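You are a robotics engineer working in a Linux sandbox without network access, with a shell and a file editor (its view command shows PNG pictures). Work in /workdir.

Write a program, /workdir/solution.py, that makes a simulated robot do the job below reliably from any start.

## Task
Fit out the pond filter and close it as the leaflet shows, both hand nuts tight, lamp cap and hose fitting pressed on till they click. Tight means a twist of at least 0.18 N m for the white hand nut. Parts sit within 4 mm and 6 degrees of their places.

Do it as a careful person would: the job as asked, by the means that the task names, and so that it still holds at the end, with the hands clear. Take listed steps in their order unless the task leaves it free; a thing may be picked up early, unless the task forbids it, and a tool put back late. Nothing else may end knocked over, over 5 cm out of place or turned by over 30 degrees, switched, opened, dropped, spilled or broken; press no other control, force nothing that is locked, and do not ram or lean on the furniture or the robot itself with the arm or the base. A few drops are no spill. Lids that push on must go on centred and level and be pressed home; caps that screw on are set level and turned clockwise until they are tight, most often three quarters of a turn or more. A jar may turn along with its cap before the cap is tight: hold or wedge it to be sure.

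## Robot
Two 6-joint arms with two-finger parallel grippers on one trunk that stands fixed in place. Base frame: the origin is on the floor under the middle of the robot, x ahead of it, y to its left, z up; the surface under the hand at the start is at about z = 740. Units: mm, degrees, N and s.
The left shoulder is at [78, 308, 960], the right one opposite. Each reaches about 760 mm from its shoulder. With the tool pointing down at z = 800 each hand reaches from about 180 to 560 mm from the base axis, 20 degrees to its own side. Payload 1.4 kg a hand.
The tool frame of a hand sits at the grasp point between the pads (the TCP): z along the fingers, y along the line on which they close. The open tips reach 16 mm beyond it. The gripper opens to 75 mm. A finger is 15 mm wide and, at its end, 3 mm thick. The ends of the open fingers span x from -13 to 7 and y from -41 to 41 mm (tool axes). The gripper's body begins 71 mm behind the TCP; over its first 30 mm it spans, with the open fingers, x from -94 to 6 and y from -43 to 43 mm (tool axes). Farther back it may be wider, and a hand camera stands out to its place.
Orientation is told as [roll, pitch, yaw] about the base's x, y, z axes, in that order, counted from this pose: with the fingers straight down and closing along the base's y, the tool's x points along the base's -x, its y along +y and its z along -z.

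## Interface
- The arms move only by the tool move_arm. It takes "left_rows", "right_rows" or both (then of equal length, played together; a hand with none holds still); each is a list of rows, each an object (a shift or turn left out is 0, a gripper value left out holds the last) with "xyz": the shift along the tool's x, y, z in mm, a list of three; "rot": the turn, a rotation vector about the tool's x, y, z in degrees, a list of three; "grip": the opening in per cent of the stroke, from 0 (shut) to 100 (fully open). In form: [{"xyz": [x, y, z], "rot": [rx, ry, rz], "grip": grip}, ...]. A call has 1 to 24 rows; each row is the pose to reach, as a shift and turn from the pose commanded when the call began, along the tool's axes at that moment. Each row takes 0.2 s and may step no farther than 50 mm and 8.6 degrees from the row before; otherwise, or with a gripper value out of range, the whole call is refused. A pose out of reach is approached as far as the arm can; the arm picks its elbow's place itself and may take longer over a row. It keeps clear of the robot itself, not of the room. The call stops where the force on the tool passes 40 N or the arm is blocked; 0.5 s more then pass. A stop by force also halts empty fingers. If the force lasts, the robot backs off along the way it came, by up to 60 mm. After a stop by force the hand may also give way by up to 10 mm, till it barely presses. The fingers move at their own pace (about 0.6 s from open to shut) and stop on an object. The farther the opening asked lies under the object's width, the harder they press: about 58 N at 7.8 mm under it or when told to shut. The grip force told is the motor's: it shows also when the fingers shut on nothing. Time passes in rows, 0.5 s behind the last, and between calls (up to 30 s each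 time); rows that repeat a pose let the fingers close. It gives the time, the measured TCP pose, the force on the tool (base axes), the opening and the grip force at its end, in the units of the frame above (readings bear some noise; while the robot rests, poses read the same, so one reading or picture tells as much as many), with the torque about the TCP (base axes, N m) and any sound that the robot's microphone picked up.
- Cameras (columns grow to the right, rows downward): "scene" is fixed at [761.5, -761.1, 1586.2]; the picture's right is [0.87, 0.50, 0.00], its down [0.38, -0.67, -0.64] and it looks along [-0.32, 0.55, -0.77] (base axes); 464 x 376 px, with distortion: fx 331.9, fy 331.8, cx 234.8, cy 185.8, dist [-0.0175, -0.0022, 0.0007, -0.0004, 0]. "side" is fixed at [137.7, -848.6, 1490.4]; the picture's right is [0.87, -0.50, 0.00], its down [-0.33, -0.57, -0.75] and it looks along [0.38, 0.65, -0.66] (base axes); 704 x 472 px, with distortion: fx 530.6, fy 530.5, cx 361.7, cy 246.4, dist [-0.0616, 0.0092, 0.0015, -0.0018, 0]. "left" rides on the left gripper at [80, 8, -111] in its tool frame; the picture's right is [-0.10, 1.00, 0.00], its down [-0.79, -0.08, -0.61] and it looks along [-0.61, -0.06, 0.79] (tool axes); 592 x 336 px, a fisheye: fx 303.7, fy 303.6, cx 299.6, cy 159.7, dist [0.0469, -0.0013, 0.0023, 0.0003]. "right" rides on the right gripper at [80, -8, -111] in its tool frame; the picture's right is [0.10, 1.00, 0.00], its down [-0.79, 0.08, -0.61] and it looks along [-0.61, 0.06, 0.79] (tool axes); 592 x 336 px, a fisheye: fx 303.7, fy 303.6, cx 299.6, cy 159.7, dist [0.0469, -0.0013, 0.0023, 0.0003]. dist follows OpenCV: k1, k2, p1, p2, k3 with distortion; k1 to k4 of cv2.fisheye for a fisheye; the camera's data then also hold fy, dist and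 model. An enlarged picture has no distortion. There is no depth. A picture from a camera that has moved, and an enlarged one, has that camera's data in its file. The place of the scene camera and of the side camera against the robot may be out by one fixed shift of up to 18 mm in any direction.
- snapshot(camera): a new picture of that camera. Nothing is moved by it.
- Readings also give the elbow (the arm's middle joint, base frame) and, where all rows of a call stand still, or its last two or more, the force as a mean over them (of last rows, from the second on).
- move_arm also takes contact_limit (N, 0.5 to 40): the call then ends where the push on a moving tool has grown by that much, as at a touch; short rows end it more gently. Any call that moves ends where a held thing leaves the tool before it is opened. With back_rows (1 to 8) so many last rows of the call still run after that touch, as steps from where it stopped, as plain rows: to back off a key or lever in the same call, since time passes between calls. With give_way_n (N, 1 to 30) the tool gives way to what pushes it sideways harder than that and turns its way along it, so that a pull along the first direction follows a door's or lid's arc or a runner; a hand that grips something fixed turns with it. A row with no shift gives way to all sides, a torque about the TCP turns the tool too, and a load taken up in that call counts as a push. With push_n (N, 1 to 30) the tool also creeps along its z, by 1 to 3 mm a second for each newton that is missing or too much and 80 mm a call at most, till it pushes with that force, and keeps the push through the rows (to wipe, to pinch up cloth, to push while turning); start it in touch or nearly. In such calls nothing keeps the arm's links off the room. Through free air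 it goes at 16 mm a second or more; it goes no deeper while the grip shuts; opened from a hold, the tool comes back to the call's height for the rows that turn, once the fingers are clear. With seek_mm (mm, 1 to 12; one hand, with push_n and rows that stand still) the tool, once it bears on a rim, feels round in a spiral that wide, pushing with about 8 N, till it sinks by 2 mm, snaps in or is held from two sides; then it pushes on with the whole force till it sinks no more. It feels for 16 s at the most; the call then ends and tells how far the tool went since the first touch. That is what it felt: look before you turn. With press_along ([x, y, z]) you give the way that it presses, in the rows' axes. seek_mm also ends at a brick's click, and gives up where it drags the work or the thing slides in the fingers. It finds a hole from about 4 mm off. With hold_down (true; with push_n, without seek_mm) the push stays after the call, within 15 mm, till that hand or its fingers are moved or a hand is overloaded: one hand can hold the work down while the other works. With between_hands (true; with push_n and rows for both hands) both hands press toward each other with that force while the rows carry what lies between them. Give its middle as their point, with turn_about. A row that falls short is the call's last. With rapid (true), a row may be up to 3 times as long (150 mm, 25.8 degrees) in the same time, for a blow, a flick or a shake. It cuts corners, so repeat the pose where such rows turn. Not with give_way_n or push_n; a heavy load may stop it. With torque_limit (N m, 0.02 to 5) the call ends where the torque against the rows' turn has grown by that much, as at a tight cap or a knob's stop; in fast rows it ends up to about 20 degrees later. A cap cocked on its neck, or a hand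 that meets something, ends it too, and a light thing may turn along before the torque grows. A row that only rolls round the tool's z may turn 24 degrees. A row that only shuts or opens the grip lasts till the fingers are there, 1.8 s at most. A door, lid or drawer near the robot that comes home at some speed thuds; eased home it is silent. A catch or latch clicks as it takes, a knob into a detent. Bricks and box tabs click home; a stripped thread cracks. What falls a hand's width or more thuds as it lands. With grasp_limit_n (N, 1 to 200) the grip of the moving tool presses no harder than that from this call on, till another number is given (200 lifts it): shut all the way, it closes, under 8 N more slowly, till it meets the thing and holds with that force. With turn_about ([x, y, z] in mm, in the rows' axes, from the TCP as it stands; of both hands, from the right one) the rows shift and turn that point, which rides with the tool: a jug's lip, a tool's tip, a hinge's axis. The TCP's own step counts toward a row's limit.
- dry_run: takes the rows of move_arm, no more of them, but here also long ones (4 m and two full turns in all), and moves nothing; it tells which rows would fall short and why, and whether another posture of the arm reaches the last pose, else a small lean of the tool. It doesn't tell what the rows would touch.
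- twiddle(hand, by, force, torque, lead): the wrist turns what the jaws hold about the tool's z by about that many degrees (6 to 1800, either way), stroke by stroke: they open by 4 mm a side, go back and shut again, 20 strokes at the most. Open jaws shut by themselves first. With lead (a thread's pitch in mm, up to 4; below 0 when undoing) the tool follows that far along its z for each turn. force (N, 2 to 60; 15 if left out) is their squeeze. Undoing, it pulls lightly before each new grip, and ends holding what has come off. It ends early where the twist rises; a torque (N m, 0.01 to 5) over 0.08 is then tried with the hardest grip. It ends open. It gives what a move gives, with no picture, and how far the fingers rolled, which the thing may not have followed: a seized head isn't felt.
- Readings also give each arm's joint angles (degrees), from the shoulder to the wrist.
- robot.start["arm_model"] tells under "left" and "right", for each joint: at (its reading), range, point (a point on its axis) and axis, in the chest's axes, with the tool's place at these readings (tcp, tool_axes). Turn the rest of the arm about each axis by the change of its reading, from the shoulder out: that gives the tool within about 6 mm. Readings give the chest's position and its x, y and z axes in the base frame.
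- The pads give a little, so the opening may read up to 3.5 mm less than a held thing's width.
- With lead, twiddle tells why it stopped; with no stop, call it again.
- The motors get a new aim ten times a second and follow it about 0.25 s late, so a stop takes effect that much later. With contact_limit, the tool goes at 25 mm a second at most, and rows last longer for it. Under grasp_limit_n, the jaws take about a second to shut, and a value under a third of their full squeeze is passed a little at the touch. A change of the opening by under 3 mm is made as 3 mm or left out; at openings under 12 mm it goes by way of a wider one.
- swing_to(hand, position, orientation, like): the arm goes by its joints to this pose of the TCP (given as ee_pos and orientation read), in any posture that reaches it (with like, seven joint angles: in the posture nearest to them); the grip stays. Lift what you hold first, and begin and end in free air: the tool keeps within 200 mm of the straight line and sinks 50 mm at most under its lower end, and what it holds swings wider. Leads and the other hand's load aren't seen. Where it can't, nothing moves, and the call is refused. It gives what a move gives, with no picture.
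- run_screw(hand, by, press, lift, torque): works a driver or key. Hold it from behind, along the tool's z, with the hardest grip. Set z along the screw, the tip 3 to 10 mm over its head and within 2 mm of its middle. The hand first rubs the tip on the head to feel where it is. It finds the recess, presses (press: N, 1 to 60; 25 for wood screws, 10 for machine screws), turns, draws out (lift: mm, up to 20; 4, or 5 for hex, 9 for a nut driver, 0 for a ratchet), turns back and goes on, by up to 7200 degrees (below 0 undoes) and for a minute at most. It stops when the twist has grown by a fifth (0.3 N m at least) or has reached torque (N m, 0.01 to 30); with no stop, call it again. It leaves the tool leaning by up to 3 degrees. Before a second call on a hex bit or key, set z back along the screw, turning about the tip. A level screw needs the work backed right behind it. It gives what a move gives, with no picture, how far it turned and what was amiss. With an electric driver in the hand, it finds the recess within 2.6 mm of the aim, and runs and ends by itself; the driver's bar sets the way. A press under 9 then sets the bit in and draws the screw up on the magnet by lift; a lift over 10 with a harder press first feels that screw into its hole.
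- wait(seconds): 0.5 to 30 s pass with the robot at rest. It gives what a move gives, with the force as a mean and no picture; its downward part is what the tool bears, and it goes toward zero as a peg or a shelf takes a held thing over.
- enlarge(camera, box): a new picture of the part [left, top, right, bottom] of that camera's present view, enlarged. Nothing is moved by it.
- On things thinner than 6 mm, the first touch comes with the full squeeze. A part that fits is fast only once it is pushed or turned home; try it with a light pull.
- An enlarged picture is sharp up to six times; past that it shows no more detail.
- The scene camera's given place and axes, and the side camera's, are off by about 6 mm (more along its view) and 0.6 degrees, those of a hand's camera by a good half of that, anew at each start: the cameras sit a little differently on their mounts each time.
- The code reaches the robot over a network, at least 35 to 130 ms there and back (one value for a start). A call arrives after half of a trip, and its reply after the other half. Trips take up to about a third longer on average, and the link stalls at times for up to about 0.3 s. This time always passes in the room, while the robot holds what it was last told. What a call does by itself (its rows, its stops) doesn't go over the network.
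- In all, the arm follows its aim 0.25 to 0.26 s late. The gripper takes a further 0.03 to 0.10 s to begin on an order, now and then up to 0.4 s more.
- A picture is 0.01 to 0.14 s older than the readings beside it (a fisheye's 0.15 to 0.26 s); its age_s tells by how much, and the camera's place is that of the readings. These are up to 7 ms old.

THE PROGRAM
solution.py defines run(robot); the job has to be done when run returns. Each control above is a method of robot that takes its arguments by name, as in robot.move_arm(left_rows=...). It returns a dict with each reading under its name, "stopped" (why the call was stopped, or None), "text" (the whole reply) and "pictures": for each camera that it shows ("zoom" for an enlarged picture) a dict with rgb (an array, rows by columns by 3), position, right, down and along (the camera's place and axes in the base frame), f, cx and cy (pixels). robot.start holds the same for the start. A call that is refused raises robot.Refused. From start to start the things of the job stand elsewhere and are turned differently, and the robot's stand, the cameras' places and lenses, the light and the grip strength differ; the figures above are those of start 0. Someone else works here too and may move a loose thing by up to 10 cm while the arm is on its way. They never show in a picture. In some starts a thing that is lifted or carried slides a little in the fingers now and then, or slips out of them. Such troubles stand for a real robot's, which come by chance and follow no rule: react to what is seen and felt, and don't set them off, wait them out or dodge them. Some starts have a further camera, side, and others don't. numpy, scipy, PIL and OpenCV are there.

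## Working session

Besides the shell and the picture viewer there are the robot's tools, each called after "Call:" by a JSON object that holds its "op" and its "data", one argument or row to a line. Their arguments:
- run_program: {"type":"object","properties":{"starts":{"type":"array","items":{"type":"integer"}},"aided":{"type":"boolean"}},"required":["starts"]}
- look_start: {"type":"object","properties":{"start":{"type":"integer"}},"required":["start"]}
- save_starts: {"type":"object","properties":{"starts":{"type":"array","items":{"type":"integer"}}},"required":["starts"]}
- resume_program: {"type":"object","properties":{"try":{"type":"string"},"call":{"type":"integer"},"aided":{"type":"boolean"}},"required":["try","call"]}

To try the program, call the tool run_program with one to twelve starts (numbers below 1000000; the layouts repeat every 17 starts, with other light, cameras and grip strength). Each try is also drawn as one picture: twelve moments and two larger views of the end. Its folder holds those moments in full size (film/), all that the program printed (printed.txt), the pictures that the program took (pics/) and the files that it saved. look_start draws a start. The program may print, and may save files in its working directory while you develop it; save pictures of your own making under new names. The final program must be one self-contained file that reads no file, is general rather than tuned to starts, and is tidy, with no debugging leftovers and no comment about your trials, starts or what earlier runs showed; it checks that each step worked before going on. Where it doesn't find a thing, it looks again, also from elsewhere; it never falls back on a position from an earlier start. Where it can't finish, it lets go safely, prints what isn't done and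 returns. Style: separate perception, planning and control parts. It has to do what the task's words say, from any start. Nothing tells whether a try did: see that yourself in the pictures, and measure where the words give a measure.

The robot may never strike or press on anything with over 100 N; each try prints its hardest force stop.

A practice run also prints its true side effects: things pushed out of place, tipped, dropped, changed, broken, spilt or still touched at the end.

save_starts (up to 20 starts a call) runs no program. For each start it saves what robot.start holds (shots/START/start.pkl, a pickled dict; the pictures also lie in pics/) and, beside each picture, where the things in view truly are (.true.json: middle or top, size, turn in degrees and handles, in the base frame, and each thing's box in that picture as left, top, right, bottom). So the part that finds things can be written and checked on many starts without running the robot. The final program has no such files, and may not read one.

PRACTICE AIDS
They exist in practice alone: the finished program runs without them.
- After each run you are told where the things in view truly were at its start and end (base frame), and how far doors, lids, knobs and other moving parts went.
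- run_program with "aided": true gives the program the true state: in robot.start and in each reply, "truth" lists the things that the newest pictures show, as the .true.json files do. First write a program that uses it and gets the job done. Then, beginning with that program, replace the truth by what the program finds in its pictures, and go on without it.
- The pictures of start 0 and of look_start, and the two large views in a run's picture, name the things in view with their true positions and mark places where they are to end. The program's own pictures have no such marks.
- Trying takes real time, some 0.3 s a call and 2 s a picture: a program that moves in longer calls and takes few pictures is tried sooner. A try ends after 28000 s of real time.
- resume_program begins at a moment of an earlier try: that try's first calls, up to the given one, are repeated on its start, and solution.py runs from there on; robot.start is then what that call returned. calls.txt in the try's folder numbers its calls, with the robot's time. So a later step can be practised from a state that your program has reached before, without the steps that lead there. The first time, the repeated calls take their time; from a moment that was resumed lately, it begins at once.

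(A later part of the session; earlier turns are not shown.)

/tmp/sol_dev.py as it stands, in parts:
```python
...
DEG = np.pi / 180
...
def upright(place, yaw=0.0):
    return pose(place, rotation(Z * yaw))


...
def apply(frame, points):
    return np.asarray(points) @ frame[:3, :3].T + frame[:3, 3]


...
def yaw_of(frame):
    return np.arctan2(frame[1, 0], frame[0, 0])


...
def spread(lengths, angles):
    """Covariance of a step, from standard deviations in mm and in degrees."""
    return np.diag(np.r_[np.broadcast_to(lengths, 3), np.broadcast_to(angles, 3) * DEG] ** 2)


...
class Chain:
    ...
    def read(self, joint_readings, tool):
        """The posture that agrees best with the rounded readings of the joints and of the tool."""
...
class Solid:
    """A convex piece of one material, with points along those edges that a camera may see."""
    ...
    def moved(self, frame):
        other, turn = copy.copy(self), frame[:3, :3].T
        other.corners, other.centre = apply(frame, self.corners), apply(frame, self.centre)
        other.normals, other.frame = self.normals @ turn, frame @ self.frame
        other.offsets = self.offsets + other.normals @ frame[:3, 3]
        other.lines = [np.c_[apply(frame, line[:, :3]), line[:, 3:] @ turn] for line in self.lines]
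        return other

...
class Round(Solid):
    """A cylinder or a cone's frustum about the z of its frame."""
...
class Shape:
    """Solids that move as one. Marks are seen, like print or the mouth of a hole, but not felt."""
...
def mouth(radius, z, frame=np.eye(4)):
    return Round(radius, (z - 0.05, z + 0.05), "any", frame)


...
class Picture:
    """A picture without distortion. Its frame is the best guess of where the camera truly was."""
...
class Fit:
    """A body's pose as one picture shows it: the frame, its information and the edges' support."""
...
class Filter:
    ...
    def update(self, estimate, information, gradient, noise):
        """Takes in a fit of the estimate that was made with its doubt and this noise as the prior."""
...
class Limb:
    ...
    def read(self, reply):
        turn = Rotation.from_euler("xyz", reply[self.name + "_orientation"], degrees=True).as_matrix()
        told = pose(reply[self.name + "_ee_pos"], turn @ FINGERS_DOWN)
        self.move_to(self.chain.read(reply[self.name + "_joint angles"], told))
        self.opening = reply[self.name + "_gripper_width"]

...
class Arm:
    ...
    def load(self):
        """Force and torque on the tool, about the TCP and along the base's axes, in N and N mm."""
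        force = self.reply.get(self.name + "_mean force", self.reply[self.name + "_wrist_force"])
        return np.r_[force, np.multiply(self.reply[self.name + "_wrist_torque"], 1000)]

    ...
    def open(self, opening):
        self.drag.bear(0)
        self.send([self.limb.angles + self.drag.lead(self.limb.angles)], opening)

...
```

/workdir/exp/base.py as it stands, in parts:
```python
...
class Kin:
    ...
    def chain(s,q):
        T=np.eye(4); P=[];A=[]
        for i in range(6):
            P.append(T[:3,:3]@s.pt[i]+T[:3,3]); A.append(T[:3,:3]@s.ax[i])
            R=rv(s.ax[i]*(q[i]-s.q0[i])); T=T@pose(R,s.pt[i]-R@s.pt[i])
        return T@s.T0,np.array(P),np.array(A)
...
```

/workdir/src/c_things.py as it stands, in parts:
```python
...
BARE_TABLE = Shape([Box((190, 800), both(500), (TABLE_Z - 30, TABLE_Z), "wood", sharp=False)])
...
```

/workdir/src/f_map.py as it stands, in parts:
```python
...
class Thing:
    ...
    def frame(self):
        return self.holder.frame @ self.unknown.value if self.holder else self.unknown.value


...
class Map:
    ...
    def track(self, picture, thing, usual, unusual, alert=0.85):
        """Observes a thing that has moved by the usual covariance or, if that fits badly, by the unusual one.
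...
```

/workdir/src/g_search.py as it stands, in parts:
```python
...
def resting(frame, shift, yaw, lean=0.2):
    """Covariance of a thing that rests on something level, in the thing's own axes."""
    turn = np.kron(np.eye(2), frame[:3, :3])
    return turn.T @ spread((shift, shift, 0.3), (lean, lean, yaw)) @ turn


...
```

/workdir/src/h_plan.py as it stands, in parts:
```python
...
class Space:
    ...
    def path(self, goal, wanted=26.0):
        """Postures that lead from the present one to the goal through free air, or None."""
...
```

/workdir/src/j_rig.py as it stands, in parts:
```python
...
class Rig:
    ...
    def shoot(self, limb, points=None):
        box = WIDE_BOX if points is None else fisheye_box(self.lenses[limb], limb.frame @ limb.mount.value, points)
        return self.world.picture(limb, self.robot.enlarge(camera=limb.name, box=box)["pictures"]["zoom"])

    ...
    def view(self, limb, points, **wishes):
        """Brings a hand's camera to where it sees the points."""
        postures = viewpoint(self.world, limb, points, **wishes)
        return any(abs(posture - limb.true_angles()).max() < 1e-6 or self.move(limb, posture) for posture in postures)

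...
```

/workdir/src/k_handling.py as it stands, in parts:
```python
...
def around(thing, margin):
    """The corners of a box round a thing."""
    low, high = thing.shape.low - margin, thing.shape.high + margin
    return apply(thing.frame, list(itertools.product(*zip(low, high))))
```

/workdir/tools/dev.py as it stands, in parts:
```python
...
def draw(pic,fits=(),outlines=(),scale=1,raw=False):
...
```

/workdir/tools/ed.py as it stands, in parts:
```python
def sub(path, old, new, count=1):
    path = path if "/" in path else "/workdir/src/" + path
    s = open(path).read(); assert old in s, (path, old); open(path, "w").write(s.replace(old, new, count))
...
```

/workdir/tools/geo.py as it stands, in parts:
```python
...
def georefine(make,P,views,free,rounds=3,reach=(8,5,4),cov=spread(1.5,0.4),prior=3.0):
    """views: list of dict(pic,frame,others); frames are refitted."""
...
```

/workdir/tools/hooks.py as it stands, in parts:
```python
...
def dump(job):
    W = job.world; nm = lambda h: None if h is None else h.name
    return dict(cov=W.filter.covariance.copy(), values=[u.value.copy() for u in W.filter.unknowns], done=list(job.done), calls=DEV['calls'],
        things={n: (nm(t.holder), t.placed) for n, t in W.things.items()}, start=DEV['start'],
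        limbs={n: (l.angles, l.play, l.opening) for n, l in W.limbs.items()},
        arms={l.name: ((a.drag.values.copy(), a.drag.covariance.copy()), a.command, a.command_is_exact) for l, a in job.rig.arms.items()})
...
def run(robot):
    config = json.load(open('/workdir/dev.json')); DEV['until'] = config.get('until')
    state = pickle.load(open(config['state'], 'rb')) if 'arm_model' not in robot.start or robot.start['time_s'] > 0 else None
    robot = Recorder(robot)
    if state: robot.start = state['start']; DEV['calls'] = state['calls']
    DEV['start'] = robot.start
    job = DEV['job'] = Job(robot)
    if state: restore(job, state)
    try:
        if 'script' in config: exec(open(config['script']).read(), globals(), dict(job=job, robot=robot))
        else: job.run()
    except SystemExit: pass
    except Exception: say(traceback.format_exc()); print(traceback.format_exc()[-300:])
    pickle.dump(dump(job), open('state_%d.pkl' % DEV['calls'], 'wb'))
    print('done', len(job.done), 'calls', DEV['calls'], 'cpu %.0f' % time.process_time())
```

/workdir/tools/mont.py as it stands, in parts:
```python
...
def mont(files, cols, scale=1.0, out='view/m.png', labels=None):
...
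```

View /workdir/runs/017_start5/ov/0601.jpg

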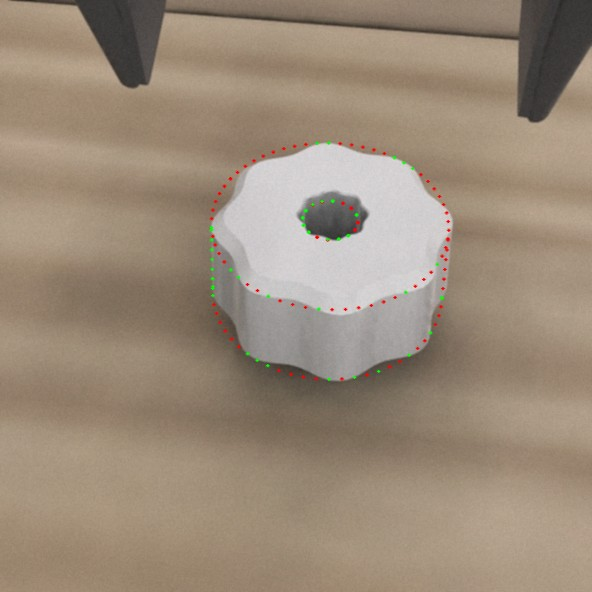

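```bash
cd /workdir; python - <<'E'
import json,glob
for s in (0,5):
    f=glob.glob(f'shots/{s}/pics/*scene*.true.json')+glob.glob(f'shots/{s}/*scene*.true.json')
    print(f)
    d=json.load(open(f[0]))
    for x in (d if isinstance(d,list) else d.get('things',d)):
        if any(k in x['name'] for k in ('nut','cap','fitting','lamp')): print(x)
E
cat tools/geo.py; cat exp/t16.py; cat tools/replay.py
```

```text
['shots/0/pics/000_scene.true.json']
{'name': 'ultraviolet lamp', 'centre': [321.0, -86.0, 801.0], 'size': [24.0, 24.0, 106.0], 'yaw': -73.0, 'tilt': 0, 'foot_top_z': [748.0, 854.0], 'box': [213, 133, 222, 155]}
{'name': 'white hand nut', 'centre': [411.0, -510.0, 749.0], 'size': [30.0, 30.0, 19.0], 'yaw': 23.0, 'tilt': 0, 'foot_top_z': [740.0, 759.0], 'box': [158, 264, 170, 276]}
{'name': 'white hand nut', 'centre': [479.0, -477.0, 749.0], 'size': [30.0, 30.0, 19.0], 'yaw': 146.0, 'tilt': 0, 'foot_top_z': [740.0, 759.0], 'box': [186, 266, 198, 278]}
['shots/5/pics/000_scene.true.json']
{'name': 'ultraviolet lamp', 'centre': [237.0, -95.0, 801.0], 'size': [24.0, 24.0, 106.0], 'yaw': -99.0, 'tilt': 0, 'foot_top_z': [748.0, 854.0], 'box': [176, 171, 186, 193]}
{'name': 'white hand nut', 'centre': [392.0, -347.0, 749.0], 'size': [30.0, 30.0, 19.0], 'yaw': -115.0, 'tilt': 0, 'foot_top_z': [740.0, 759.0], 'box': [163, 276, 175, 289]}
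{'name': 'white hand nut', 'centre': [637.0, -291.0, 749.0], 'size': [30.0, 30.0, 19.0], 'yaw': -148.0, 'tilt': 0, 'foot_top_z': [740.0, 759.0], 'box': [256, 309, 268, 323]}
from dev import *
def georefine(make,P,views,free,rounds=3,reach=(8,5,4),cov=spread(1.5,0.4),prior=3.0):
    """views: list of dict(pic,frame,others); frames are refitted."""
    P=dict(P)
    for rd in range(rounds):
        data=[]; cache={}
        for v in views:
            a=v.get('arg',())
            if a not in cache: cache[a]=make(P,*a),[make({**P,k:P[k]+1e-4},*a) for k in free]
            S,Ss=cache[a]
            c=v.get('cov',cov)
            f=Fit(v['pic'],S,v['frame'],c,v['others']); v['support']=f.support; v['fit']=f
            if f.support<0.35: continue
            v['frame']=f.frame
            o=Outline(v['pic'],S,f.frame,v['others'],spacing=3); eye=inverse(o.view)[:3,3]; E=S.edges(eye)[:,:3]
            from scipy.spatial import cKDTree
            idx=cKDTree(E).query(o.points)[1]; M=o.motion(o.view); sl=np.einsum('pi,pij->pj',o.across,M)
            G=[]
            for s in Ss:
                E2=s.edges(eye)[:,:3]
                G.append(((E2[idx]-E[idx])*sl[:,:3]).sum(1)/1e-4 if E2.shape==E.shape else 0*idx)
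            data.append((sl,np.array(G).T,*o.candidates(reach[min(rd,len(reach)-1)]),np.linalg.inv(c+1e-10*np.eye(6))))
        g=np.zeros(len(free)); xs=[np.zeros(6) for d in data]; r=reach[min(rd,len(reach)-1)]
        for w in (r/2,r/2,r/3,r/3,r/4,1.2,1,.8,.8,.8):
            H=np.eye(len(free))/prior**2; b=-g/prior**2; keep=[]
            for (sl,G,off,wt,pr),x in zip(data,xs):
                m=off-(sl@x+G@g)[:,None]; sh=wt*np.exp(-.5*(m/w)**2); t=sh.sum(1); pull=(sh*m).sum(1)/(t+1e-9); W=t/(t+.08)/w**2*0.2
                A=np.linalg.inv(sl.T@(W[:,None]*sl)+pr); Bm=sl.T@(W[:,None]*G); bx=sl.T@(W*pull)-pr@x
                H+=G.T@(W[:,None]*G)-Bm.T@A@Bm; b+=G.T@(W*pull)-Bm.T@A@bx; keep.append((A,Bm,bx))
            d=np.linalg.solve(H,b); g+=d
            for x,(A,Bm,bx) in zip(xs,keep): x+=A@(bx-Bm@d)
        for k,d in zip(free,g): P[k]+=d
        sd=np.sqrt(np.diag(np.linalg.inv(H)))
        if rd==rounds-1: print(len(data),'views, support %.2f'%np.mean([v['support'] for v in views]),' '.join('%s=%.2f(%.2f)'%(k,P[k],s) for k,s in zip(free,sd)))
    return P
def aspic(p): return dict(rgb=np.clip(p.rgb,0,255).astype(np.uint8),position=p.frame[:3,3],right=p.frame[:3,0],down=p.frame[:3,1],along=p.frame[:3,2],f=p.focal,cx=p.middle[0],cy=p.middle[1])

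def pinhole(p,f=300,size=(592,400)):
    if 'dist' not in p: return p
    K=np.array([[p['f'],0,p['cx']],[0,p['fy'],p['cy']],[0,0,1]]); N=np.array([[f,0,size[0]/2],[0,f,size[1]/2],[0,0,1.]])
    m=(cv2.fisheye if len(p['dist'])==4 else cv2).initUndistortRectifyMap(K,np.array(p['dist'],float),np.eye(3),N,size,cv2.CV_32FC1)
    q={k:v for k,v in p.items() if k!='dist'}; q.update(rgb=cv2.remap(p['rgb'],*m,cv2.INTER_CUBIC,borderMode=cv2.BORDER_REPLICATE),f=f,cx=size[0]/2,cy=size[1]/2); return q
def grouped(make,P,views,free,reach=(5,4,4),prior=3.0):
    """views share a step per v['group'] (in the body's axes); v['cov'] is the prior of the step about v['frame0']."""
    from scipy.spatial import cKDTree
    P=dict(P); gs=sorted({v['group'] for v in views}); n=len(free); N=n+6*len(gs)
    for r in reach:
        data=[]; cache={}
        for v in views:
            a=v.get('arg',())
            if a not in cache: cache[a]=make(P,*a),[make({**P,k:P[k]+1e-4},*a) for k in free]
            S,Ss=cache[a]; o=Outline(v['pic'],S,v['frame'],v['others'],spacing=3); eye=inverse(o.view)[:3,3]; E=S.edges(eye)[:,:3]
            idx=cKDTree(E).query(o.points)[1]; sl=np.einsum('pi,pij->pj',o.across,o.motion(o.view)); A=np.zeros((len(sl),N))
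            for k,s in enumerate(Ss):
                E2=s.edges(eye)[:,:3]
                if E2.shape==E.shape: A[:,k]=((E2[idx]-E[idx])*sl[:,:3]).sum(1)/1e-4
            j=n+6*gs.index(v['group']); A[:,j:j+6]=sl; data.append((A,*o.candidates(r))); v['outline']=o
        A,off,wt=(np.vstack(d) for d in zip(*data)); pr=np.eye(N)/prior**2; x0=np.zeros(N)
        for v in views:
            j=n+6*gs.index(v['group']); pr[j:j+6,j:j+6]=np.linalg.inv(v['cov']+1e-10*np.eye(6)); x0[j:j+6]=step_between(v['frame0'],v['frame'])
        x=np.zeros(N)
        for w in (r/2,r/2,r/3,r/3,r/4,1.2,1,.8,.8,.8):
            m=off-(A@x)[:,None]; sh=wt*np.exp(-.5*(m/w)**2); t=sh.sum(1); pull=(sh*m).sum(1)/(t+1e-9); W=t/(t+.08)/w**2*0.2
            H=A.T@(W[:,None]*A)+pr; x+=np.linalg.solve(H,A.T@(W*pull)-pr@(x+x0))
        for k,d in zip(free,x): P[k]+=d
        for v in views: j=n+6*gs.index(v['group']); v['frame']=nudged(v['frame'],x[j:j+6])
    print('inl %.2f'%np.mean(t>.1),' '.join('%s=%.2f(%.2f)'%(k,P[k],s) for k,s in zip(free,np.sqrt(np.diag(np.linalg.inv(H))))))
    return P
import sys; sys.path[:0]=['/workdir/tools']
from replay import *
from geo import georefine
import os
def cached(want,runs,least):
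    f='/tmp/views_%s.pkl'%want
    V=sum((views(r,want,least) for r in runs),[])
    return V
def make(P):
    g=lambda k:P[k]
    solids=[Box(both(g('ox')),both(g('oy')),(g('z0'),FLOOR),'tank'),Round(g('spr'),(125,g('spx')),'black',pose((0,0,g('spz')),ALONG_X))]
    marks=[Box((g('lx0'),g('lx1')),(-g('oy')-.1,-g('oy')),(g('lz0'),g('lz1')),'label'),Box((g('lx0'),g('lx1')),(-g('oy')-.1,-g('oy')),(g('lz1'),g('lz2')),'any'),
           Round(g('gr'),(FLOOR,g('gz')),'grey',at(g('gx')))]
    for y in (-g('py'),0,g('py')):
        marks+=[Round(g('pr'),(FLOOR,g('pz')),'grey',at(g('px'),y)),Round((g('pr'),g('pr2')),(g('pz'),g('pz2')),'grey',at(g('px'),y))]
    for s in (-1,1):
        solids+=[Box(both(g('ox')),(g('iy')*s,g('oy')*s),(g('z0'),108),'tank'),Box((g('ix')*s,g('ox')*s),both(g('oy')),(g('z0'),108),'tank'),
                 Blunt(both(g('fx')),(72*s,g('fy')*s),(g('fz'),g('top')),'tank'),Blunt((122*s,g('fx')*s),both(g('fy')),(g('fz'),g('top')),'tank'),
                 Round(g('sr'),(g('top'),g('sz')),'steel',at(g('sx')*s))]
        marks+=[Box((x+k*g('dg'),x+k*g('dg2')),(g('dy')*s,72*s),(FLOOR,g('dz')),'tank') for x in (g('d0'),g('d1')) for k in (-1,1)]
        marks+=[Box((x-g('rw'),x+g('rw')),(g('ry')*s,72*s),(FLOOR,g('rz')),'tank') for x in (g('r0'),g('r1'))]
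        marks+=[Round(g('cr'),(FLOOR,g('cz')),'tank',at(g('cx'),g('cy')*s)),mouth(g('ci'),g('cz'),at(g('cx'),g('cy')*s))]
    return Shape(solids,marks)
P=dict(ox=125,oy=75,z0=5,spr=13.4,spx=151,spz=31,lx0=-75,lx1=75,lz0=32,lz1=62,lz2=82,gr=10.4,gz=21,gx=84,py=45,pr=4.1,pz=34.4,px=-95,pr2=2,pz2=40.4,
  iy=70,ix=120,fx=156,fy=79.3,fz=102.2,top=109.5,sx=142,sr=4,sz=128,dg=2.5,dg2=5.5,dy=64,dz=96,d0=-63.7,d1=41.2,rw=2.3,ry=64,rz=80,r0=-28,r1=5,cr=24,cz=20,cx=84,cy=45,ci=21.5)
if __name__=='__main__':
    V=cached('tank',['015_start1','015_start8'],0.6); V+=[v for v in cached('tank',['014_start0','014_start5'],0.79)][::2]
    print(len(V))
    P=georefine(make,P,V,list(P),reach=(6,5,4),prior=1.5)
    pickle.dump(P,open('/tmp/tankP.pkl','wb'))
    pickle.dump([(v['run'],v['call'],v['frame'],v['pic'].frame,v['support']) for v in V],open('/tmp/tankV.pkl','wb'))
    for i,v in enumerate(V): cv2.imwrite('/tmp/v%03d.png'%i,draw(v['pic'],[v['fit']])[::-1,::-1])
    print([round(v['support'],2) for v in V])
import sys; sys.path[:0]=['/workdir/tools']
import dev
from dev import *
def loadall(path):
    L=[]; f=open(path,'rb')
    while True:
        try: L.append(pickle.load(f))
        except (EOFError,pickle.UnpicklingError): return L
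def events(run):
    """yields (call, method, args, kwargs, map); the caller runs them with execute()"""
    run='/workdir/runs/'+run; E=loadall(run+'/events.pkl'); s=E[0]; W=Map(s['start'],job_parts()); W.filter.covariance=s['cov']
    for u,v in zip(W.filter.unknowns,s['values']): u.value=v
    for n,(h,p) in s['things'].items(): W.things[n].holder=W.limbs.get(h) or W.things.get(h); W.things[n].placed=p
    for n,l in W.limbs.items(): l.angles,l.play,l.opening=s['limbs'][n]
    files=sorted(glob.glob(run+'/pics/*_zoom.png'),key=lambda f:int(f.split('/')[-1].split('_')[0])); n=sum(e[1]=='picture' for e in E[1:]); files=iter(files[len(files)-n:]); P={}
    def dec(x):
        if isinstance(x,tuple) and x and isinstance(x[0],str) and x[0][0]=='@':
            return W if x[0]=='@map' else {'@limb':W.limbs,'@thing':W.things,'@picture':P}[x[0]][x[1]]
        if isinstance(x,(tuple,list)): return type(x)(dec(v) for v in x)
        return x
    for call,m,a,k in E[1:]:
        a=dec(a)
        if m=='picture':
            p=W.picture(a[1],dict(a[2],rgb=cv2.imread(next(files))[:,:,::-1].copy())); p.number=call; P[call]=p
            for old in sorted(P)[:-14]: del P[old]
            yield call,m,(p,),{},W
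        elif m in('read','move_to','shake'): getattr(a[0],m)(*a[1:],**k)
        else: yield call,m,a[1:],{x:dec(y) for x,y in k.items()},W
def views(run,want,least=0.0):
    """replays a run and collects the views of things whose name holds `want`"""
    out=[]; last={}
    def note(kind,*a):
        if kind=='track': last['fit']=a[2]
    dev.note=note
    for call,m,a,k,W in events(run):
        if m=='picture': continue
        last.clear(); getattr(W,m)(*a,**k)
        if m=='track' and want in a[1].name and 'fit' in last and last['fit'].support>least:
            p=copy.copy(a[0]); others=W.bodies(a[0],a[1]); p.camera=Unknown(p.frame.copy(),None)
            out.append(dict(pic=p,frame=a[1].frame.copy(),others=others,name=a[1].name,call=call,run=run,support=last['fit'].support))
    return out
if __name__=='__main__':
    def note(kind,*a):
        if kind=='track':
            p,thing,f,merit,which=a; s=step_between(thing.frame,f.frame)
            print(p.number,p.limb.name[0],thing.name,'sup %.2f mer %.2f n %d'%(f.support,merit,f.count),'WIDE'*which,s[:3].round(1),(s[3:]/DEG).round(1))
    dev.note=note
    for call,m,a,k,W in events(sys.argv[1]):
        if m!='picture': getattr(W,m)(*a,**k)
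```

```bash
cd /workdir; cat tools/dev.py tools/ed.py tools/build.sh tools/lg.sh tools/brief.sh; cat tools/mont.py; ls runs/017_start5/pics; cat > exp/s3.py <<'E'
import pickle
out = []
def closeups(name, count):
    thing = job.things[name]; sights = []
    middle = apply(thing.frame, thing.shape.centre)
    limbs = sorted(job.rig.arms, key=lambda limb: np.linalg.norm(limb.chain.base - middle))
    for k in range(count):
        limb = limbs[0]
        if job.rig.view(limb, around(thing, 5), unlike=sights, hidden=[thing], distance=170):
            p = job.rig.shoot(limb, around(thing, 8)); sights.append(middle - p.frame[:3, 3])
            job.world.track(p, thing, resting(thing.frame, 2, 5), None)
            out.append(dict(name=name, rgb=p.rgb, raw=p.raw, frame=p.frame.copy(), f=p.focal, middle=p.middle, thing=thing.frame.copy(), call=p.number))
            pickle.dump(out, open('closeups.pkl', 'wb'))
for name in ('nut 1', 'nut 2', 'lamp cap', 'hose fitting', 'lamp'):
    closeups(name, 4)
E
echo '{"script":"/workdir/exp/s3.py","state":"/workdir/runs/016_start5/state_597.pkl"}' > dev.json; tools/build.sh tools/hooks.py
```

```text
import sys,glob,pickle,time,json
sys.path.insert(0,'/workdir/tools')
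from mont import mont
import types
def source(): return ''.join(open(f).read() for f in sorted(glob.glob('/workdir/src/*.py')))
import linecache
_s=source(); open('/tmp/sol_dev.py','w').write(_s)
def note(*a): pass
exec(compile(_s,'/tmp/sol_dev.py','exec'),globals())
np.set_printoptions(precision=2,suppress=True,linewidth=170)
def draw(pic,fits=(),outlines=(),scale=1,raw=False):
    im=np.clip((pic.raw if raw else pic.rgb)[:,:,::-1],0,255).astype(np.uint8).copy()
    im=cv2.resize(im,None,fx=scale,fy=scale,interpolation=cv2.INTER_CUBIC)
    for f in fits:
        if not hasattr(f,'outline'): continue
        for u,t in zip(f.outline.pixels(inverse(pic.frame)@f.frame),f.trust):
            cv2.circle(im,tuple(np.round(((u+.5)*scale-.5)*8).astype(int)),8,(0,255,0) if t>.5 else (0,0,255),-1,cv2.LINE_AA,3)
    for o in outlines:
        for u in o.pixels(o.view): cv2.circle(im,tuple(np.round(((u+.5)*scale-.5)*8).astype(int)),6,(255,255,0),-1,cv2.LINE_AA,3)
    return im
def shape_of(name):
    c=name.split()[0]
    for k,f in (('tank',tank_shape),('lid',lid_shape),('brush',brush_shape),('standpipe',standpipe_shape),('lamp',lamp_shape),('nut',nut_shape)):
        if k in name: return f()
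    if 'divider' in name: return divider_shape(c,(6,42) if c=='yellow' else (44,80))
    for k,f in (('pad',pad_shape),('cartridge',cartridge_shape)):
        if k in name: return f(c)
def truth_bodies(T):
    return {t['name']+str(i):(shape_of(t['name']),upright([*t['centre'][:2],t['foot_top_z'][0]],t['yaw']*DEG)) for i,t in enumerate(T)}
def replay(path,shapes):
    """yields (map, picture) for each enlarge of a Recorder log"""
    L=pickle.load(open(path,'rb')); W=Map(L[0][2],shapes)
    def gen():
        for name,k,r in L[1:]:
            if name=='enlarge': yield W.picture(W.limbs[k['camera']],r['pictures']['zoom'])
            elif 'left_ee_pos' in r:
                for n,l in W.limbs.items():
                    if n+'_rows' in k or k.get('hand')==n: l.read(r)
    return W,gen()
def aspic(p): return dict(rgb=np.clip(p.rgb,0,255).astype(np.uint8),position=p.frame[:3,3],right=p.frame[:3,0],down=p.frame[:3,1],along=p.frame[:3,2],f=p.focal,cx=p.middle[0],cy=p.middle[1])
def overlay_map(W,p,scale=1):
    return np.ascontiguousarray(draw(p,outlines=[Outline(p,t.shape,t.frame,W.bodies(p,t)) for t in W.things.values() if t.known],scale=scale)[::-1,::-1])
def sub(path, old, new, count=1):
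    path = path if "/" in path else "/workdir/src/" + path
    s = open(path).read(); assert old in s, (path, old); open(path, "w").write(s.replace(old, new, count))
def between(path, start, end, new):
    """replaces from the start marker up to (not including) the end marker (None: to the end of the file)"""
    path = path if "/" in path else "/workdir/src/" + path
    s = open(path).read(); a = s.index(start); b = s.index(end, a + 1) if end else len(s)
    open(path, "w").write(s[:a] + new + s[b:])
#!/bin/bash
cd /workdir; cat src/*.py "$@" > solution.py; python3 -m py_compile solution.py
#!/bin/bash
# lg.sh run from to : compact log
awk -v a=${2:-0} -v b=${3:-99999} '$1+0>=a && $1+0<=b && $1 ~ /^[0-9]+$/' /workdir/runs/$1/log.txt | awk '{ if ($3=="settle") {n++; last=$0; next} if (n) {sub(/settle/,"settle x" n,last); print last; n=0} print }' | sed -e 's/np.float64//g; s/array//g; s/  */ /g' | cut -c1-${4:-170}
#!/bin/bash
# brief.sh run [from to]: one line per part
awk -v a=${2:-0} -v b=${3:-99999} '$1+0>=a && $1+0<=b && $1 ~ /^[0-9]+$/' /workdir/runs/$1/log.txt | sed -e 's/np.float64//g; s/array//g; s/  */ /g; s/^ //' | awk '
$3=="==" {printf "\n%s %s%s: ", $1, $5, ($6=="cpu"?"":substr($6,1,4)); next}
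$3=="leg" {s=$0; gsub(/\(\[[^\]]*\]\), /,"",s); sub(/.*leg /,"",s); gsub(/[\[\]\(\)'"'"',]/,"",s); printf "{%s} ", s; next}
$3=="dropped" {printf "d%s:%.0f ", $4, $5-$4; next}
$3=="pushed" {printf "p:%.0f ", $5-$4; next}
$3=="seated" {printf "S%.1f ", $4; next}
$3=="left" {s=$0; sub(/ sd.*/,"",s); sub(/^[^\[]*/,"",s); printf "L%s ", s; next}
$3=="track" { if ($0 ~ /WIDE/) printf "W@%s ", $1; for(i=1;i<=NF;i++) if ($i=="mer" && $(i+1)<0.55) printf "x%s@%s ", substr($5,1,4), $1; next}
$3=="settle"||$3=="inspect"||$3=="press"||$3=="shut" {next}
{printf "<%s> ", substr($0,1,130)} END {print ""}'
grep -A30 Traceback /workdir/runs/$1/log.txt | grep -E "File|Error|Trouble" | sed 's/.*line//' | tr '\n' ';'
import sys, cv2, numpy as np
def mont(files, cols, scale=1.0, out='view/m.png', labels=None):
    ims=[cv2.imread(f) if isinstance(f,str) else f for f in files]
    ims=[cv2.resize(i,None,fx=scale,fy=scale,interpolation=cv2.INTER_CUBIC if scale>1 else cv2.INTER_AREA) for i in ims]
    h=max(i.shape[0] for i in ims); w=max(i.shape[1] for i in ims)
    rows=(len(ims)+cols-1)//cols
    M=np.zeros((rows*h,cols*w,3),np.uint8)
    for k,i in enumerate(ims):
        r,c=divmod(k,cols); M[r*h:r*h+i.shape[0],c*w:c*w+i.shape[1]]=i
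        lab=labels[k] if labels else (files[k] if isinstance(files[k],str) else str(k))
        cv2.putText(M,lab[-40:],(c*w+3,r*h+12),cv2.FONT_HERSHEY_SIMPLEX,0.42,(0,255,255),1)
    cv2.imwrite(out,M)
if __name__=='__main__':
    mont(sys.argv[4:],int(sys.argv[2]),float(sys.argv[3]),sys.argv[1])
650_zoom.json
650_zoom.png
653_zoom.json
653_zoom.png
654_zoom.json
654_zoom.png
```

Call:
{"op": "resume_program", "data": {
  "try": "016_start5",
  "call": 597
}}

```text
start 5: the program ran to its end; ended at 1002 s after 0 calls; force stops 0; side effects: none; picture: runs/018_start5/film.png
truly, at the start (base frame, mm): filter tank middle [420.0, 50.0, 804.0], turned -90.0 degrees; yellow divider middle [233.0, 17.0, 792.0], turned -9.0 degrees; white divider middle [277.0, 10.0, 792.0], turned -9.0 degrees; grey standpipe middle [343.0, 283.0, 784.0], turned -109.0 degrees; orange cartridge middle [526.0, 537.0, 786.0], turned -107.0 degrees; purple cartridge middle [235.0, 265.0, 786.0], turned -137.0 degrees; blue filter pad middle [499.0, 343.0, 787.0], turned -59.0 degrees; red filter pad middle [561.0, 123.0, 787.0], turned -168.0 degrees; green filter pad middle [405.0, 513.0, 787.0], turned -88.0 degrees; black filter brush middle [609.0, 432.0, 786.0], turned -51.0 degrees; black filter brush middle [236.0, 390.0, 786.0], turned 140.0 degrees; black filter brush middle [390.0, 384.0, 786.0], turned -164.0 degrees; green filter lid middle [410.0, -222.0, 755.0], turned 0.0 degrees; ultraviolet lamp middle [237.0, -95.0, 801.0], turned -99.0 degrees; white hand nut middle [392.0, -347.0, 749.0], turned -115.0 degrees; white hand nut middle [637.0, -291.0, 749.0], turned -148.0 degrees
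truly, at the end (base frame, mm): filter tank middle [420.0, 50.0, 804.0], turned -90.0 degrees; black filter brush middle [420.0, 145.0, 794.0], turned 34.0 degrees; green filter lid middle [419.0, 49.0, 863.0], turned -90.0 degrees; ultraviolet lamp middle [238.0, -95.0, 801.0], turned -99.0 degrees; white hand nut middle [392.0, -347.0, 749.0], turned -115.0 degrees; white hand nut middle [637.0, -291.0, 749.0], turned -148.0 degrees; purple lamp cap middle [470.0, -446.0, 756.0], turned 4.0 degrees; yellow hose fitting middle [240.0, -352.0, 755.0], turned 67.0 degrees; wooden parts stand middle [250.0, -14.0, 757.0], turned -99.0 degrees; leaflet middle [726.0, 78.0, 873.0], turned -91.0 degrees
g['script']).read(), globals(), dict(job=job, robot=robot))
                           ~~~~^^^^^^^^^^^^^^^^^^^^^^^^^^^^^^^^^^^^^^^^^^^^^^^^^^^^^^^^^^^^^^^^^^^^^^
  File "<string>", line 15, in <module>
  File "<string>", line 4, in closeups
NameError: name 'job' is not defined. Did you mean: 'Job'?

done 12 calls 597 cpu 1
```

```bash
cd /workdir; python - <<'E'
import sys; sys.path.insert(0,'tools')
from ed import *
sub('/workdir/tools/hooks.py',"exec(open(config['script']).read(), globals(), dict(job=job, robot=robot))","globals().update(job=job, robot=robot); exec(open(config['script']).read(), globals())")
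E
tools/build.sh tools/hooks.py
```

```text
(no output)
```

Call:
{"op": "resume_program", "data": {
  "try": "016_start5",
  "call": 597
}}

```text
start 5: the program ran to its end; ended at 1137 s after 55 calls; force stops 0; side effects: none; picture: runs/019_start5/film.png
truly, at the start (base frame, mm): filter tank middle [420.0, 50.0, 804.0], turned -90.0 degrees; yellow divider middle [233.0, 17.0, 792.0], turned -9.0 degrees; white divider middle [277.0, 10.0, 792.0], turned -9.0 degrees; grey standpipe middle [343.0, 283.0, 784.0], turned -109.0 degrees; orange cartridge middle [526.0, 537.0, 786.0], turned -107.0 degrees; purple cartridge middle [235.0, 265.0, 786.0], turned -137.0 degrees; blue filter pad middle [499.0, 343.0, 787.0], turned -59.0 degrees; red filter pad middle [561.0, 123.0, 787.0], turned -168.0 degrees; green filter pad middle [405.0, 513.0, 787.0], turned -88.0 degrees; black filter brush middle [609.0, 432.0, 786.0], turned -51.0 degrees; black filter brush middle [236.0, 390.0, 786.0], turned 140.0 degrees; black filter brush middle [390.0, 384.0, 786.0], turned -164.0 degrees; green filter lid middle [410.0, -222.0, 755.0], turned 0.0 degrees; ultraviolet lamp middle [237.0, -95.0, 801.0], turned -99.0 degrees; white hand nut middle [392.0, -347.0, 749.0], turned -115.0 degrees; white hand nut middle [637.0, -291.0, 749.0], turned -148.0 degrees
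truly, at the end (base frame, mm): filter tank middle [420.0, 50.0, 804.0], turned -90.0 degrees; purple cartridge middle [465.0, -34.0, 794.0], turned 168.0 degrees; black filter brush middle [420.0, 145.0, 794.0], turned 34.0 degrees; green filter lid middle [419.0, 49.0, 863.0], turned -90.0 degrees; ultraviolet lamp middle [238.0, -95.0, 801.0], turned -99.0 degrees; white hand nut middle [392.0, -347.0, 749.0], turned -115.0 degrees; white hand nut middle [637.0, -291.0, 749.0], turned -148.0 degrees; purple lamp cap middle [470.0, -446.0, 756.0], turned 4.0 degrees; yellow hose fitting middle [240.0, -352.0, 755.0], turned 67.0 degrees; wooden parts stand middle [250.0, -14.0, 757.0], turned -99.0 degrees; leaflet middle [726.0, 78.0, 873.0], turned -91.0 degrees
done 12 calls 652 cpu 8
```

```bash
cd /workdir; python tools/mont.py view/m.png 5 0.6 runs/019_start5/ov/*.jpg; tools/lg.sh 019_start5
```

```text
 600 1010 track r nut 1 sup 0.60 mer 0.60 n 136 [-3.6 -2.8 -2.2] [ 0.3 0.6 -0.2]
 602 1013 track r nut 1 sup 0.61 mer 0.61 n 140 [ 0.1 -0.5 2.7] [ 0.2 -0.1 0. ]
 604 1018 track r nut 1 sup 0.76 mer 0.76 n 121 [-2.8 -3.1 -3.7] [-0. -0.1 -1.1]
 606 1023 track r nut 1 sup 0.62 mer 0.62 n 141 [1.8 2.4 2.2] [ 0.3 -0.2 0.3]
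 608 1027 track r nut 2 sup 0.55 mer 0.55 n 132 [-2.2 -3.2 1. ] [-0.5 0.1 -0.1]
 611 1034 track r nut 2 sup 0.54 mer 0.54 n 144 [-4.9 -3.5 0.5] [-0.1 -0.1 -0.1]
 614 1042 track r nut 2 sup 0.54 mer 0.54 n 147 [-0.1 -2.8 1.1] [-0.3 0.1 -0. ]
 617 1050 track r nut 2 sup 0.62 mer 0.62 n 135 [-3.3 -5.8 -0.1] [-0.6 -0.1 -0. ]
 620 1058 track r lamp cap sup 0.85 mer 0.85 n 173 [-4.1 -4.2 0.3] [-0.9 0.2 0. ]
 623 1066 track r lamp cap sup 0.95 mer 0.95 n 169 [-1.5 -0.3 -0.2] [-0. 0.3 -0.4]
 626 1074 track r lamp cap sup 0.92 mer 0.92 n 205 [ 4.1 -5. 0. ] [-0.4 -0.3 0.3]
 628 1080 track r lamp cap sup 0.96 mer 0.96 n 142 [-2.2 0.4 1.4] [-0. 0.3 -1.6]
 630 1083 track r hose fitting sup 0.68 mer 0.68 n 249 [-1. -0.9 -2.3] [-0.6 0.4 -0.2]
 633 1088 track r hose fitting sup 0.70 mer 0.70 n 122 [-0.8 -0.1 -1.8] [ 0.4 0.4 -0. ]
 636 1098 track r hose fitting sup 0.82 mer 0.82 n 256 [0.6 4.1 1.8] [-0.3 -0.1 0.3]
 639 1102 track r hose fitting sup 0.80 mer 0.80 n 169 [-1. 0.7 -3.3] [-0.3 0.7 -0.4]
 643 1111 track r lamp sup 1.00 mer 1.00 n 157 [-3.4 -1. 2.2] [ 1.5 -0.1 -0.3]
 646 1118 track r lamp sup 0.98 mer 0.98 n 82 [-1. 3.3 0.1] [-1. 0. 1.4]
 649 1126 track r lamp sup 0.86 mer 0.86 n 162 [-2.1 -3.6 0.5] [-0.2 0.5 1. ]
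 652 1136 track r lamp sup 0.97 mer 0.97 n 133 [1. 1.4 0.4] [-0.2 -0.1 1. ]
```

View /workdir/view/m.png

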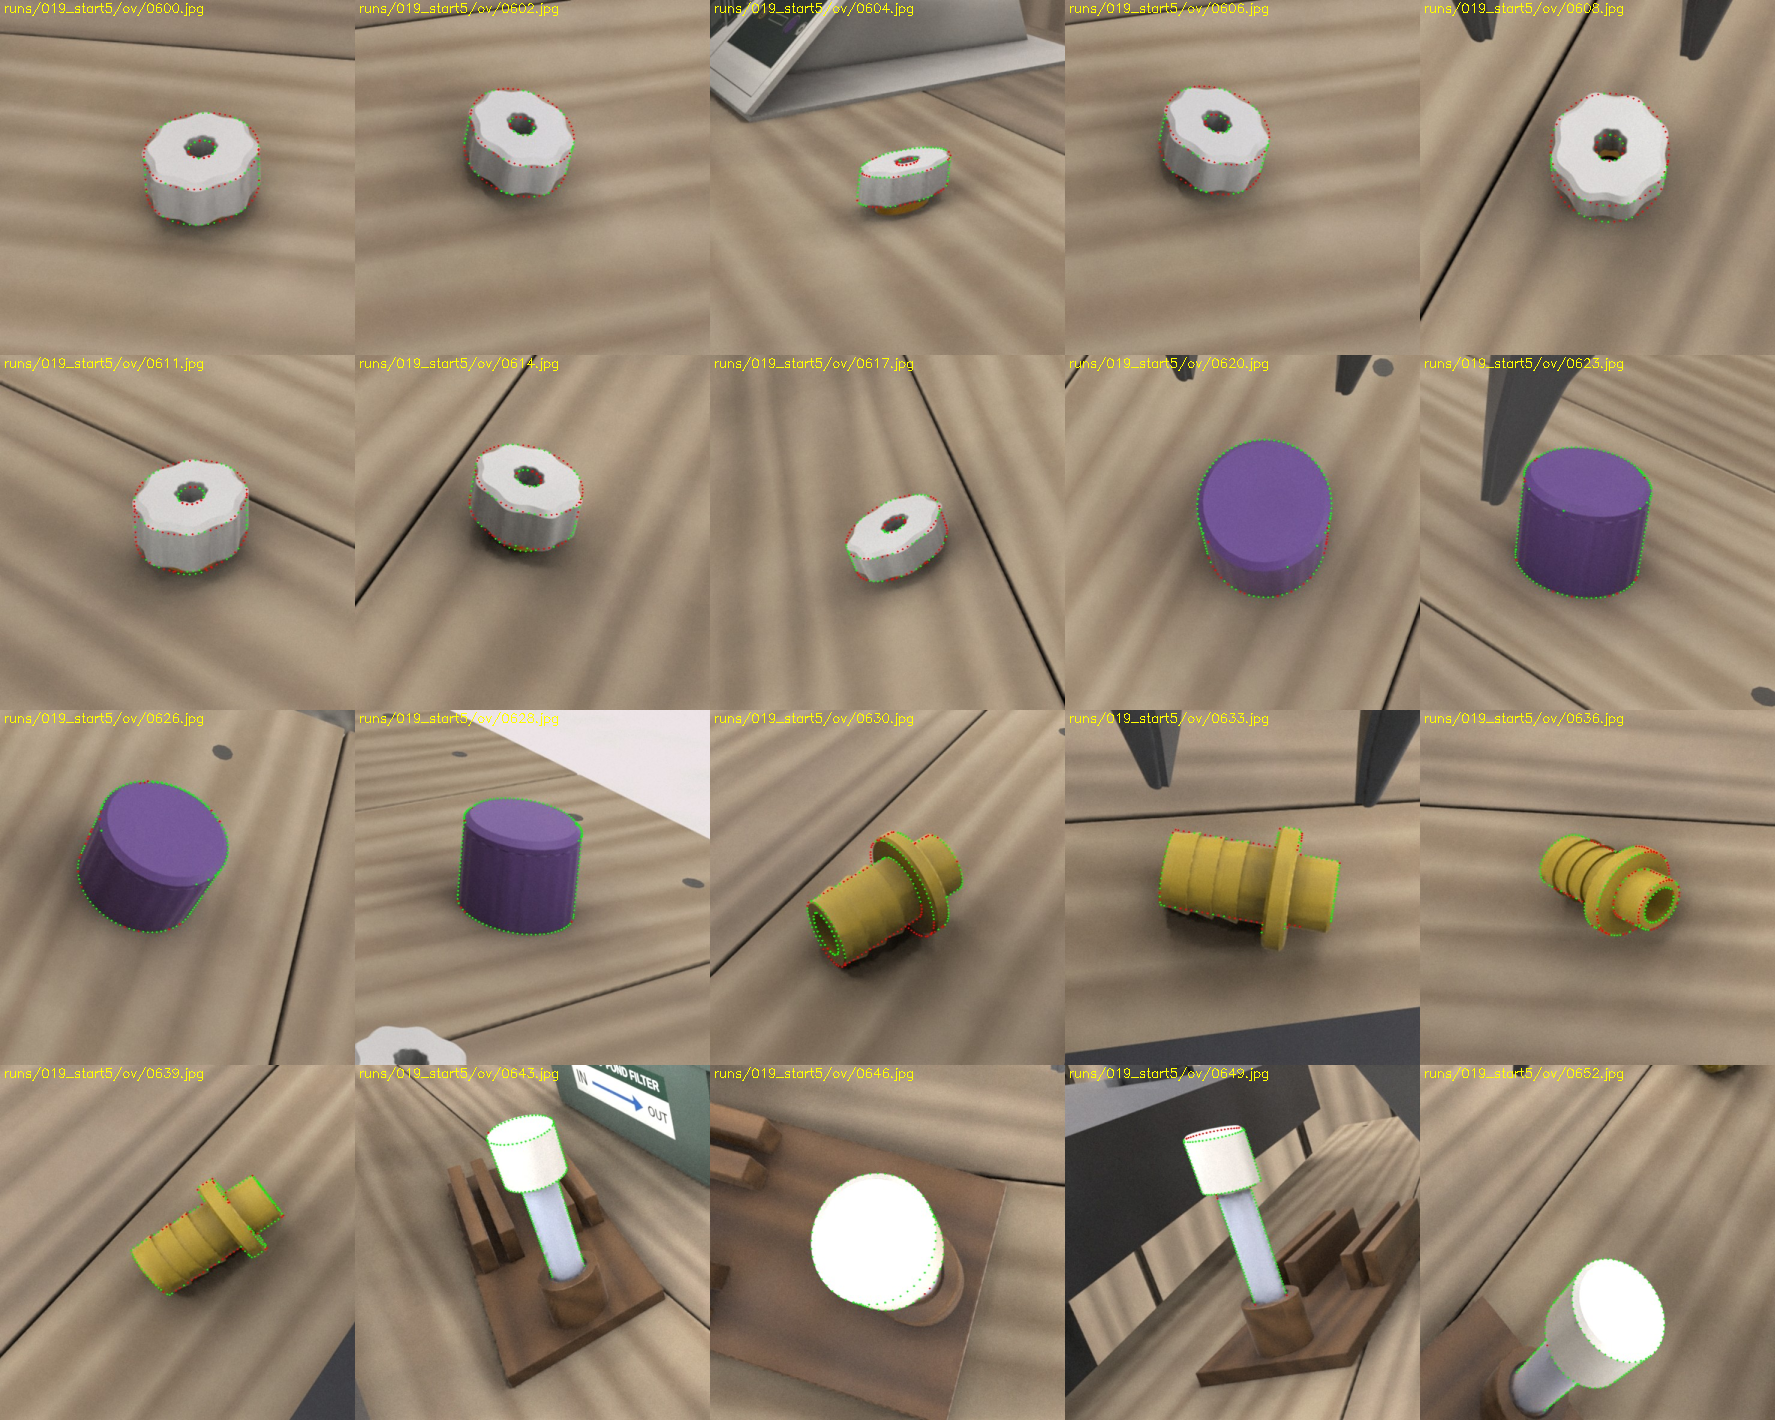

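```bash
cd /workdir; cat > exp/t20.py <<'E'
import sys; sys.path[:0]=['/workdir/tools']
from dev import *
from geo import georefine
C=pickle.load(open('/workdir/runs/019_start5/closeups.pkl','rb'))
def pic(c):
    F=c['frame']; p=Picture(dict(rgb=c['raw'],position=F[:3,3],right=F[:3,0],down=F[:3,1],along=F[:3,2],f=c['f'],cx=c['middle'][0],cy=c['middle'][1])); p.rgb=c['rgb']; return p
T=[(BARE_TABLE,np.eye(4))]
def nut(P):
    a=np.linspace(-22.5,22.5,7)*DEG
    ring=lambda inset,z:np.c_[(P['r']+P['a']*np.cos(8*a)+P['b']*np.cos(16*a)-inset)[:,None]*np.c_[np.cos(a),np.sin(a)],np.full(7,z)]
    rings=[ring(0,P['z0']),ring(0,P['z1']),ring(P['c'],P['z2'])]
    lobe=Solid(np.vstack(rings+[Z*P['z0'],Z*P['z2']]),'white',[pair for r in rings for pair in zip(r,r[1:])])
    return Shape([Round(P['hub'],(0,P['z0']),'any')]+[lobe.moved(upright((0,0,0),k*45*DEG)) for k in range(8)],[mouth(P['m'],P['z2'])])
P=dict(r=14,a=1,b=0,z0=6.6,z1=17,z2=18.3,c=1.2,hub=8.4,m=4)
V=[]
for c in C:
    if 'nut' in c['name']:
        p=pic(c); S=nut(P)
        fits=[Fit(p,S,upright(c['thing'][:3,3],y*DEG),spread(2,(1,1,6)),T) for y in range(0,45,9)]
        f=max(fits,key=lambda f:f.support); print(c['call'],[round(f.support,2) for f in fits],round(np.degrees(yaw_of(f.frame))%45,1))
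        V.append(dict(pic=p,frame=f.frame,others=T,cov=spread(1,(.5,.5,3))))
P=georefine(nut,P,V,[k for k in P if k not in('r',)],reach=(8,6,4,4),rounds=4,prior=1)
ims=[draw(v['pic'],[v['fit']])[::-1,::-1] for v in V]
def fitting(P):
    s=[Round(P['r0'],(0,P['z0']),'yellow'),Round(P['r1'],(P['z0'],P['z1']),'yellow'),Round(P['r2'],(P['z1'],P['z2']),'yellow')]
    zs=[P['z2'],P['z3'],P['z4'],48]
    s+=[Round((P['r3'],P['r4']),z,'yellow') for z in zip(zs,zs[1:])]
    return Shape(s,[mouth(P['m'],0),mouth(P['m2'],48)])
P=dict(r0=9.8,z0=12,r1=16.9,z1=18,r2=10,z2=25,z3=33,z4=40.5,r3=11,r4=10,m=6.9,m2=6.9)
V=[dict(pic=pic(c),frame=c['thing'],others=T,cov=spread(1.5,1.5)) for c in C if 'fitting' in c['name']]
P=georefine(fitting,P,V,list(P),reach=(10,8,6,4),rounds=4,prior=1)
for v in V: print(v['frame'][:3,2:].T.round(2), v['support'])
ims+=[draw(v['pic'],[v['fit']])[::-1,::-1] for v in V]
mont([np.ascontiguousarray(i[100:520,90:510]) for i in ims],4,1.0)
E
python exp/t20.py
```

```text
600 [0.81, 0.82, 0.81, 0.81, 0.78] 9.5
602 [0.85, 0.84, 0.83, 0.85, 0.83] 8.7
604 [0.82, 0.82, 0.82, 0.83, 0.82] 9.5
606 [0.84, 0.84, 0.84, 0.83, 0.82] 9.1
608 [0.81, 0.82, 0.81, 0.82, 0.82] 41.9
611 [0.72, 0.73, 0.73, 0.71, 0.73] 42.1
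614 [0.75, 0.74, 0.75, 0.75, 0.75] 42.3
617 [0.79, 0.79, 0.81, 0.82, 0.82] 42.2
8 views, support 0.92 a=0.75(0.02) b=-0.01(0.02) z0=5.93(0.15) z1=16.74(0.15) z2=18.25(0.14) c=1.41(0.02) hub=8.29(0.15) m=4.02(0.03)
4 views, support 0.78 r0=10.05(0.05) z0=12.09(0.05) r1=17.02(0.06) z1=18.02(0.06) r2=10.64(0.07) z2=26.22(0.09) z3=33.21(0.08) z4=40.16(0.08) r3=11.68(0.05) r4=10.39(0.06) m=7.25(0.08) m2=7.01(0.11)
[[   0.4     0.89   -0.22]
 [ 213.56 -378.5   760.08]] 0.7255179563011778
[[   0.4     0.89   -0.21]
 [ 212.59 -378.56  759.82]] 0.7030005690913759
[[   0.39    0.9    -0.18]
 [ 211.65 -376.14  758.56]] 0.9177371022666994
[[   0.39    0.89   -0.21]
 [ 208.32 -377.07  760.66]] 0.7821124713350469
```

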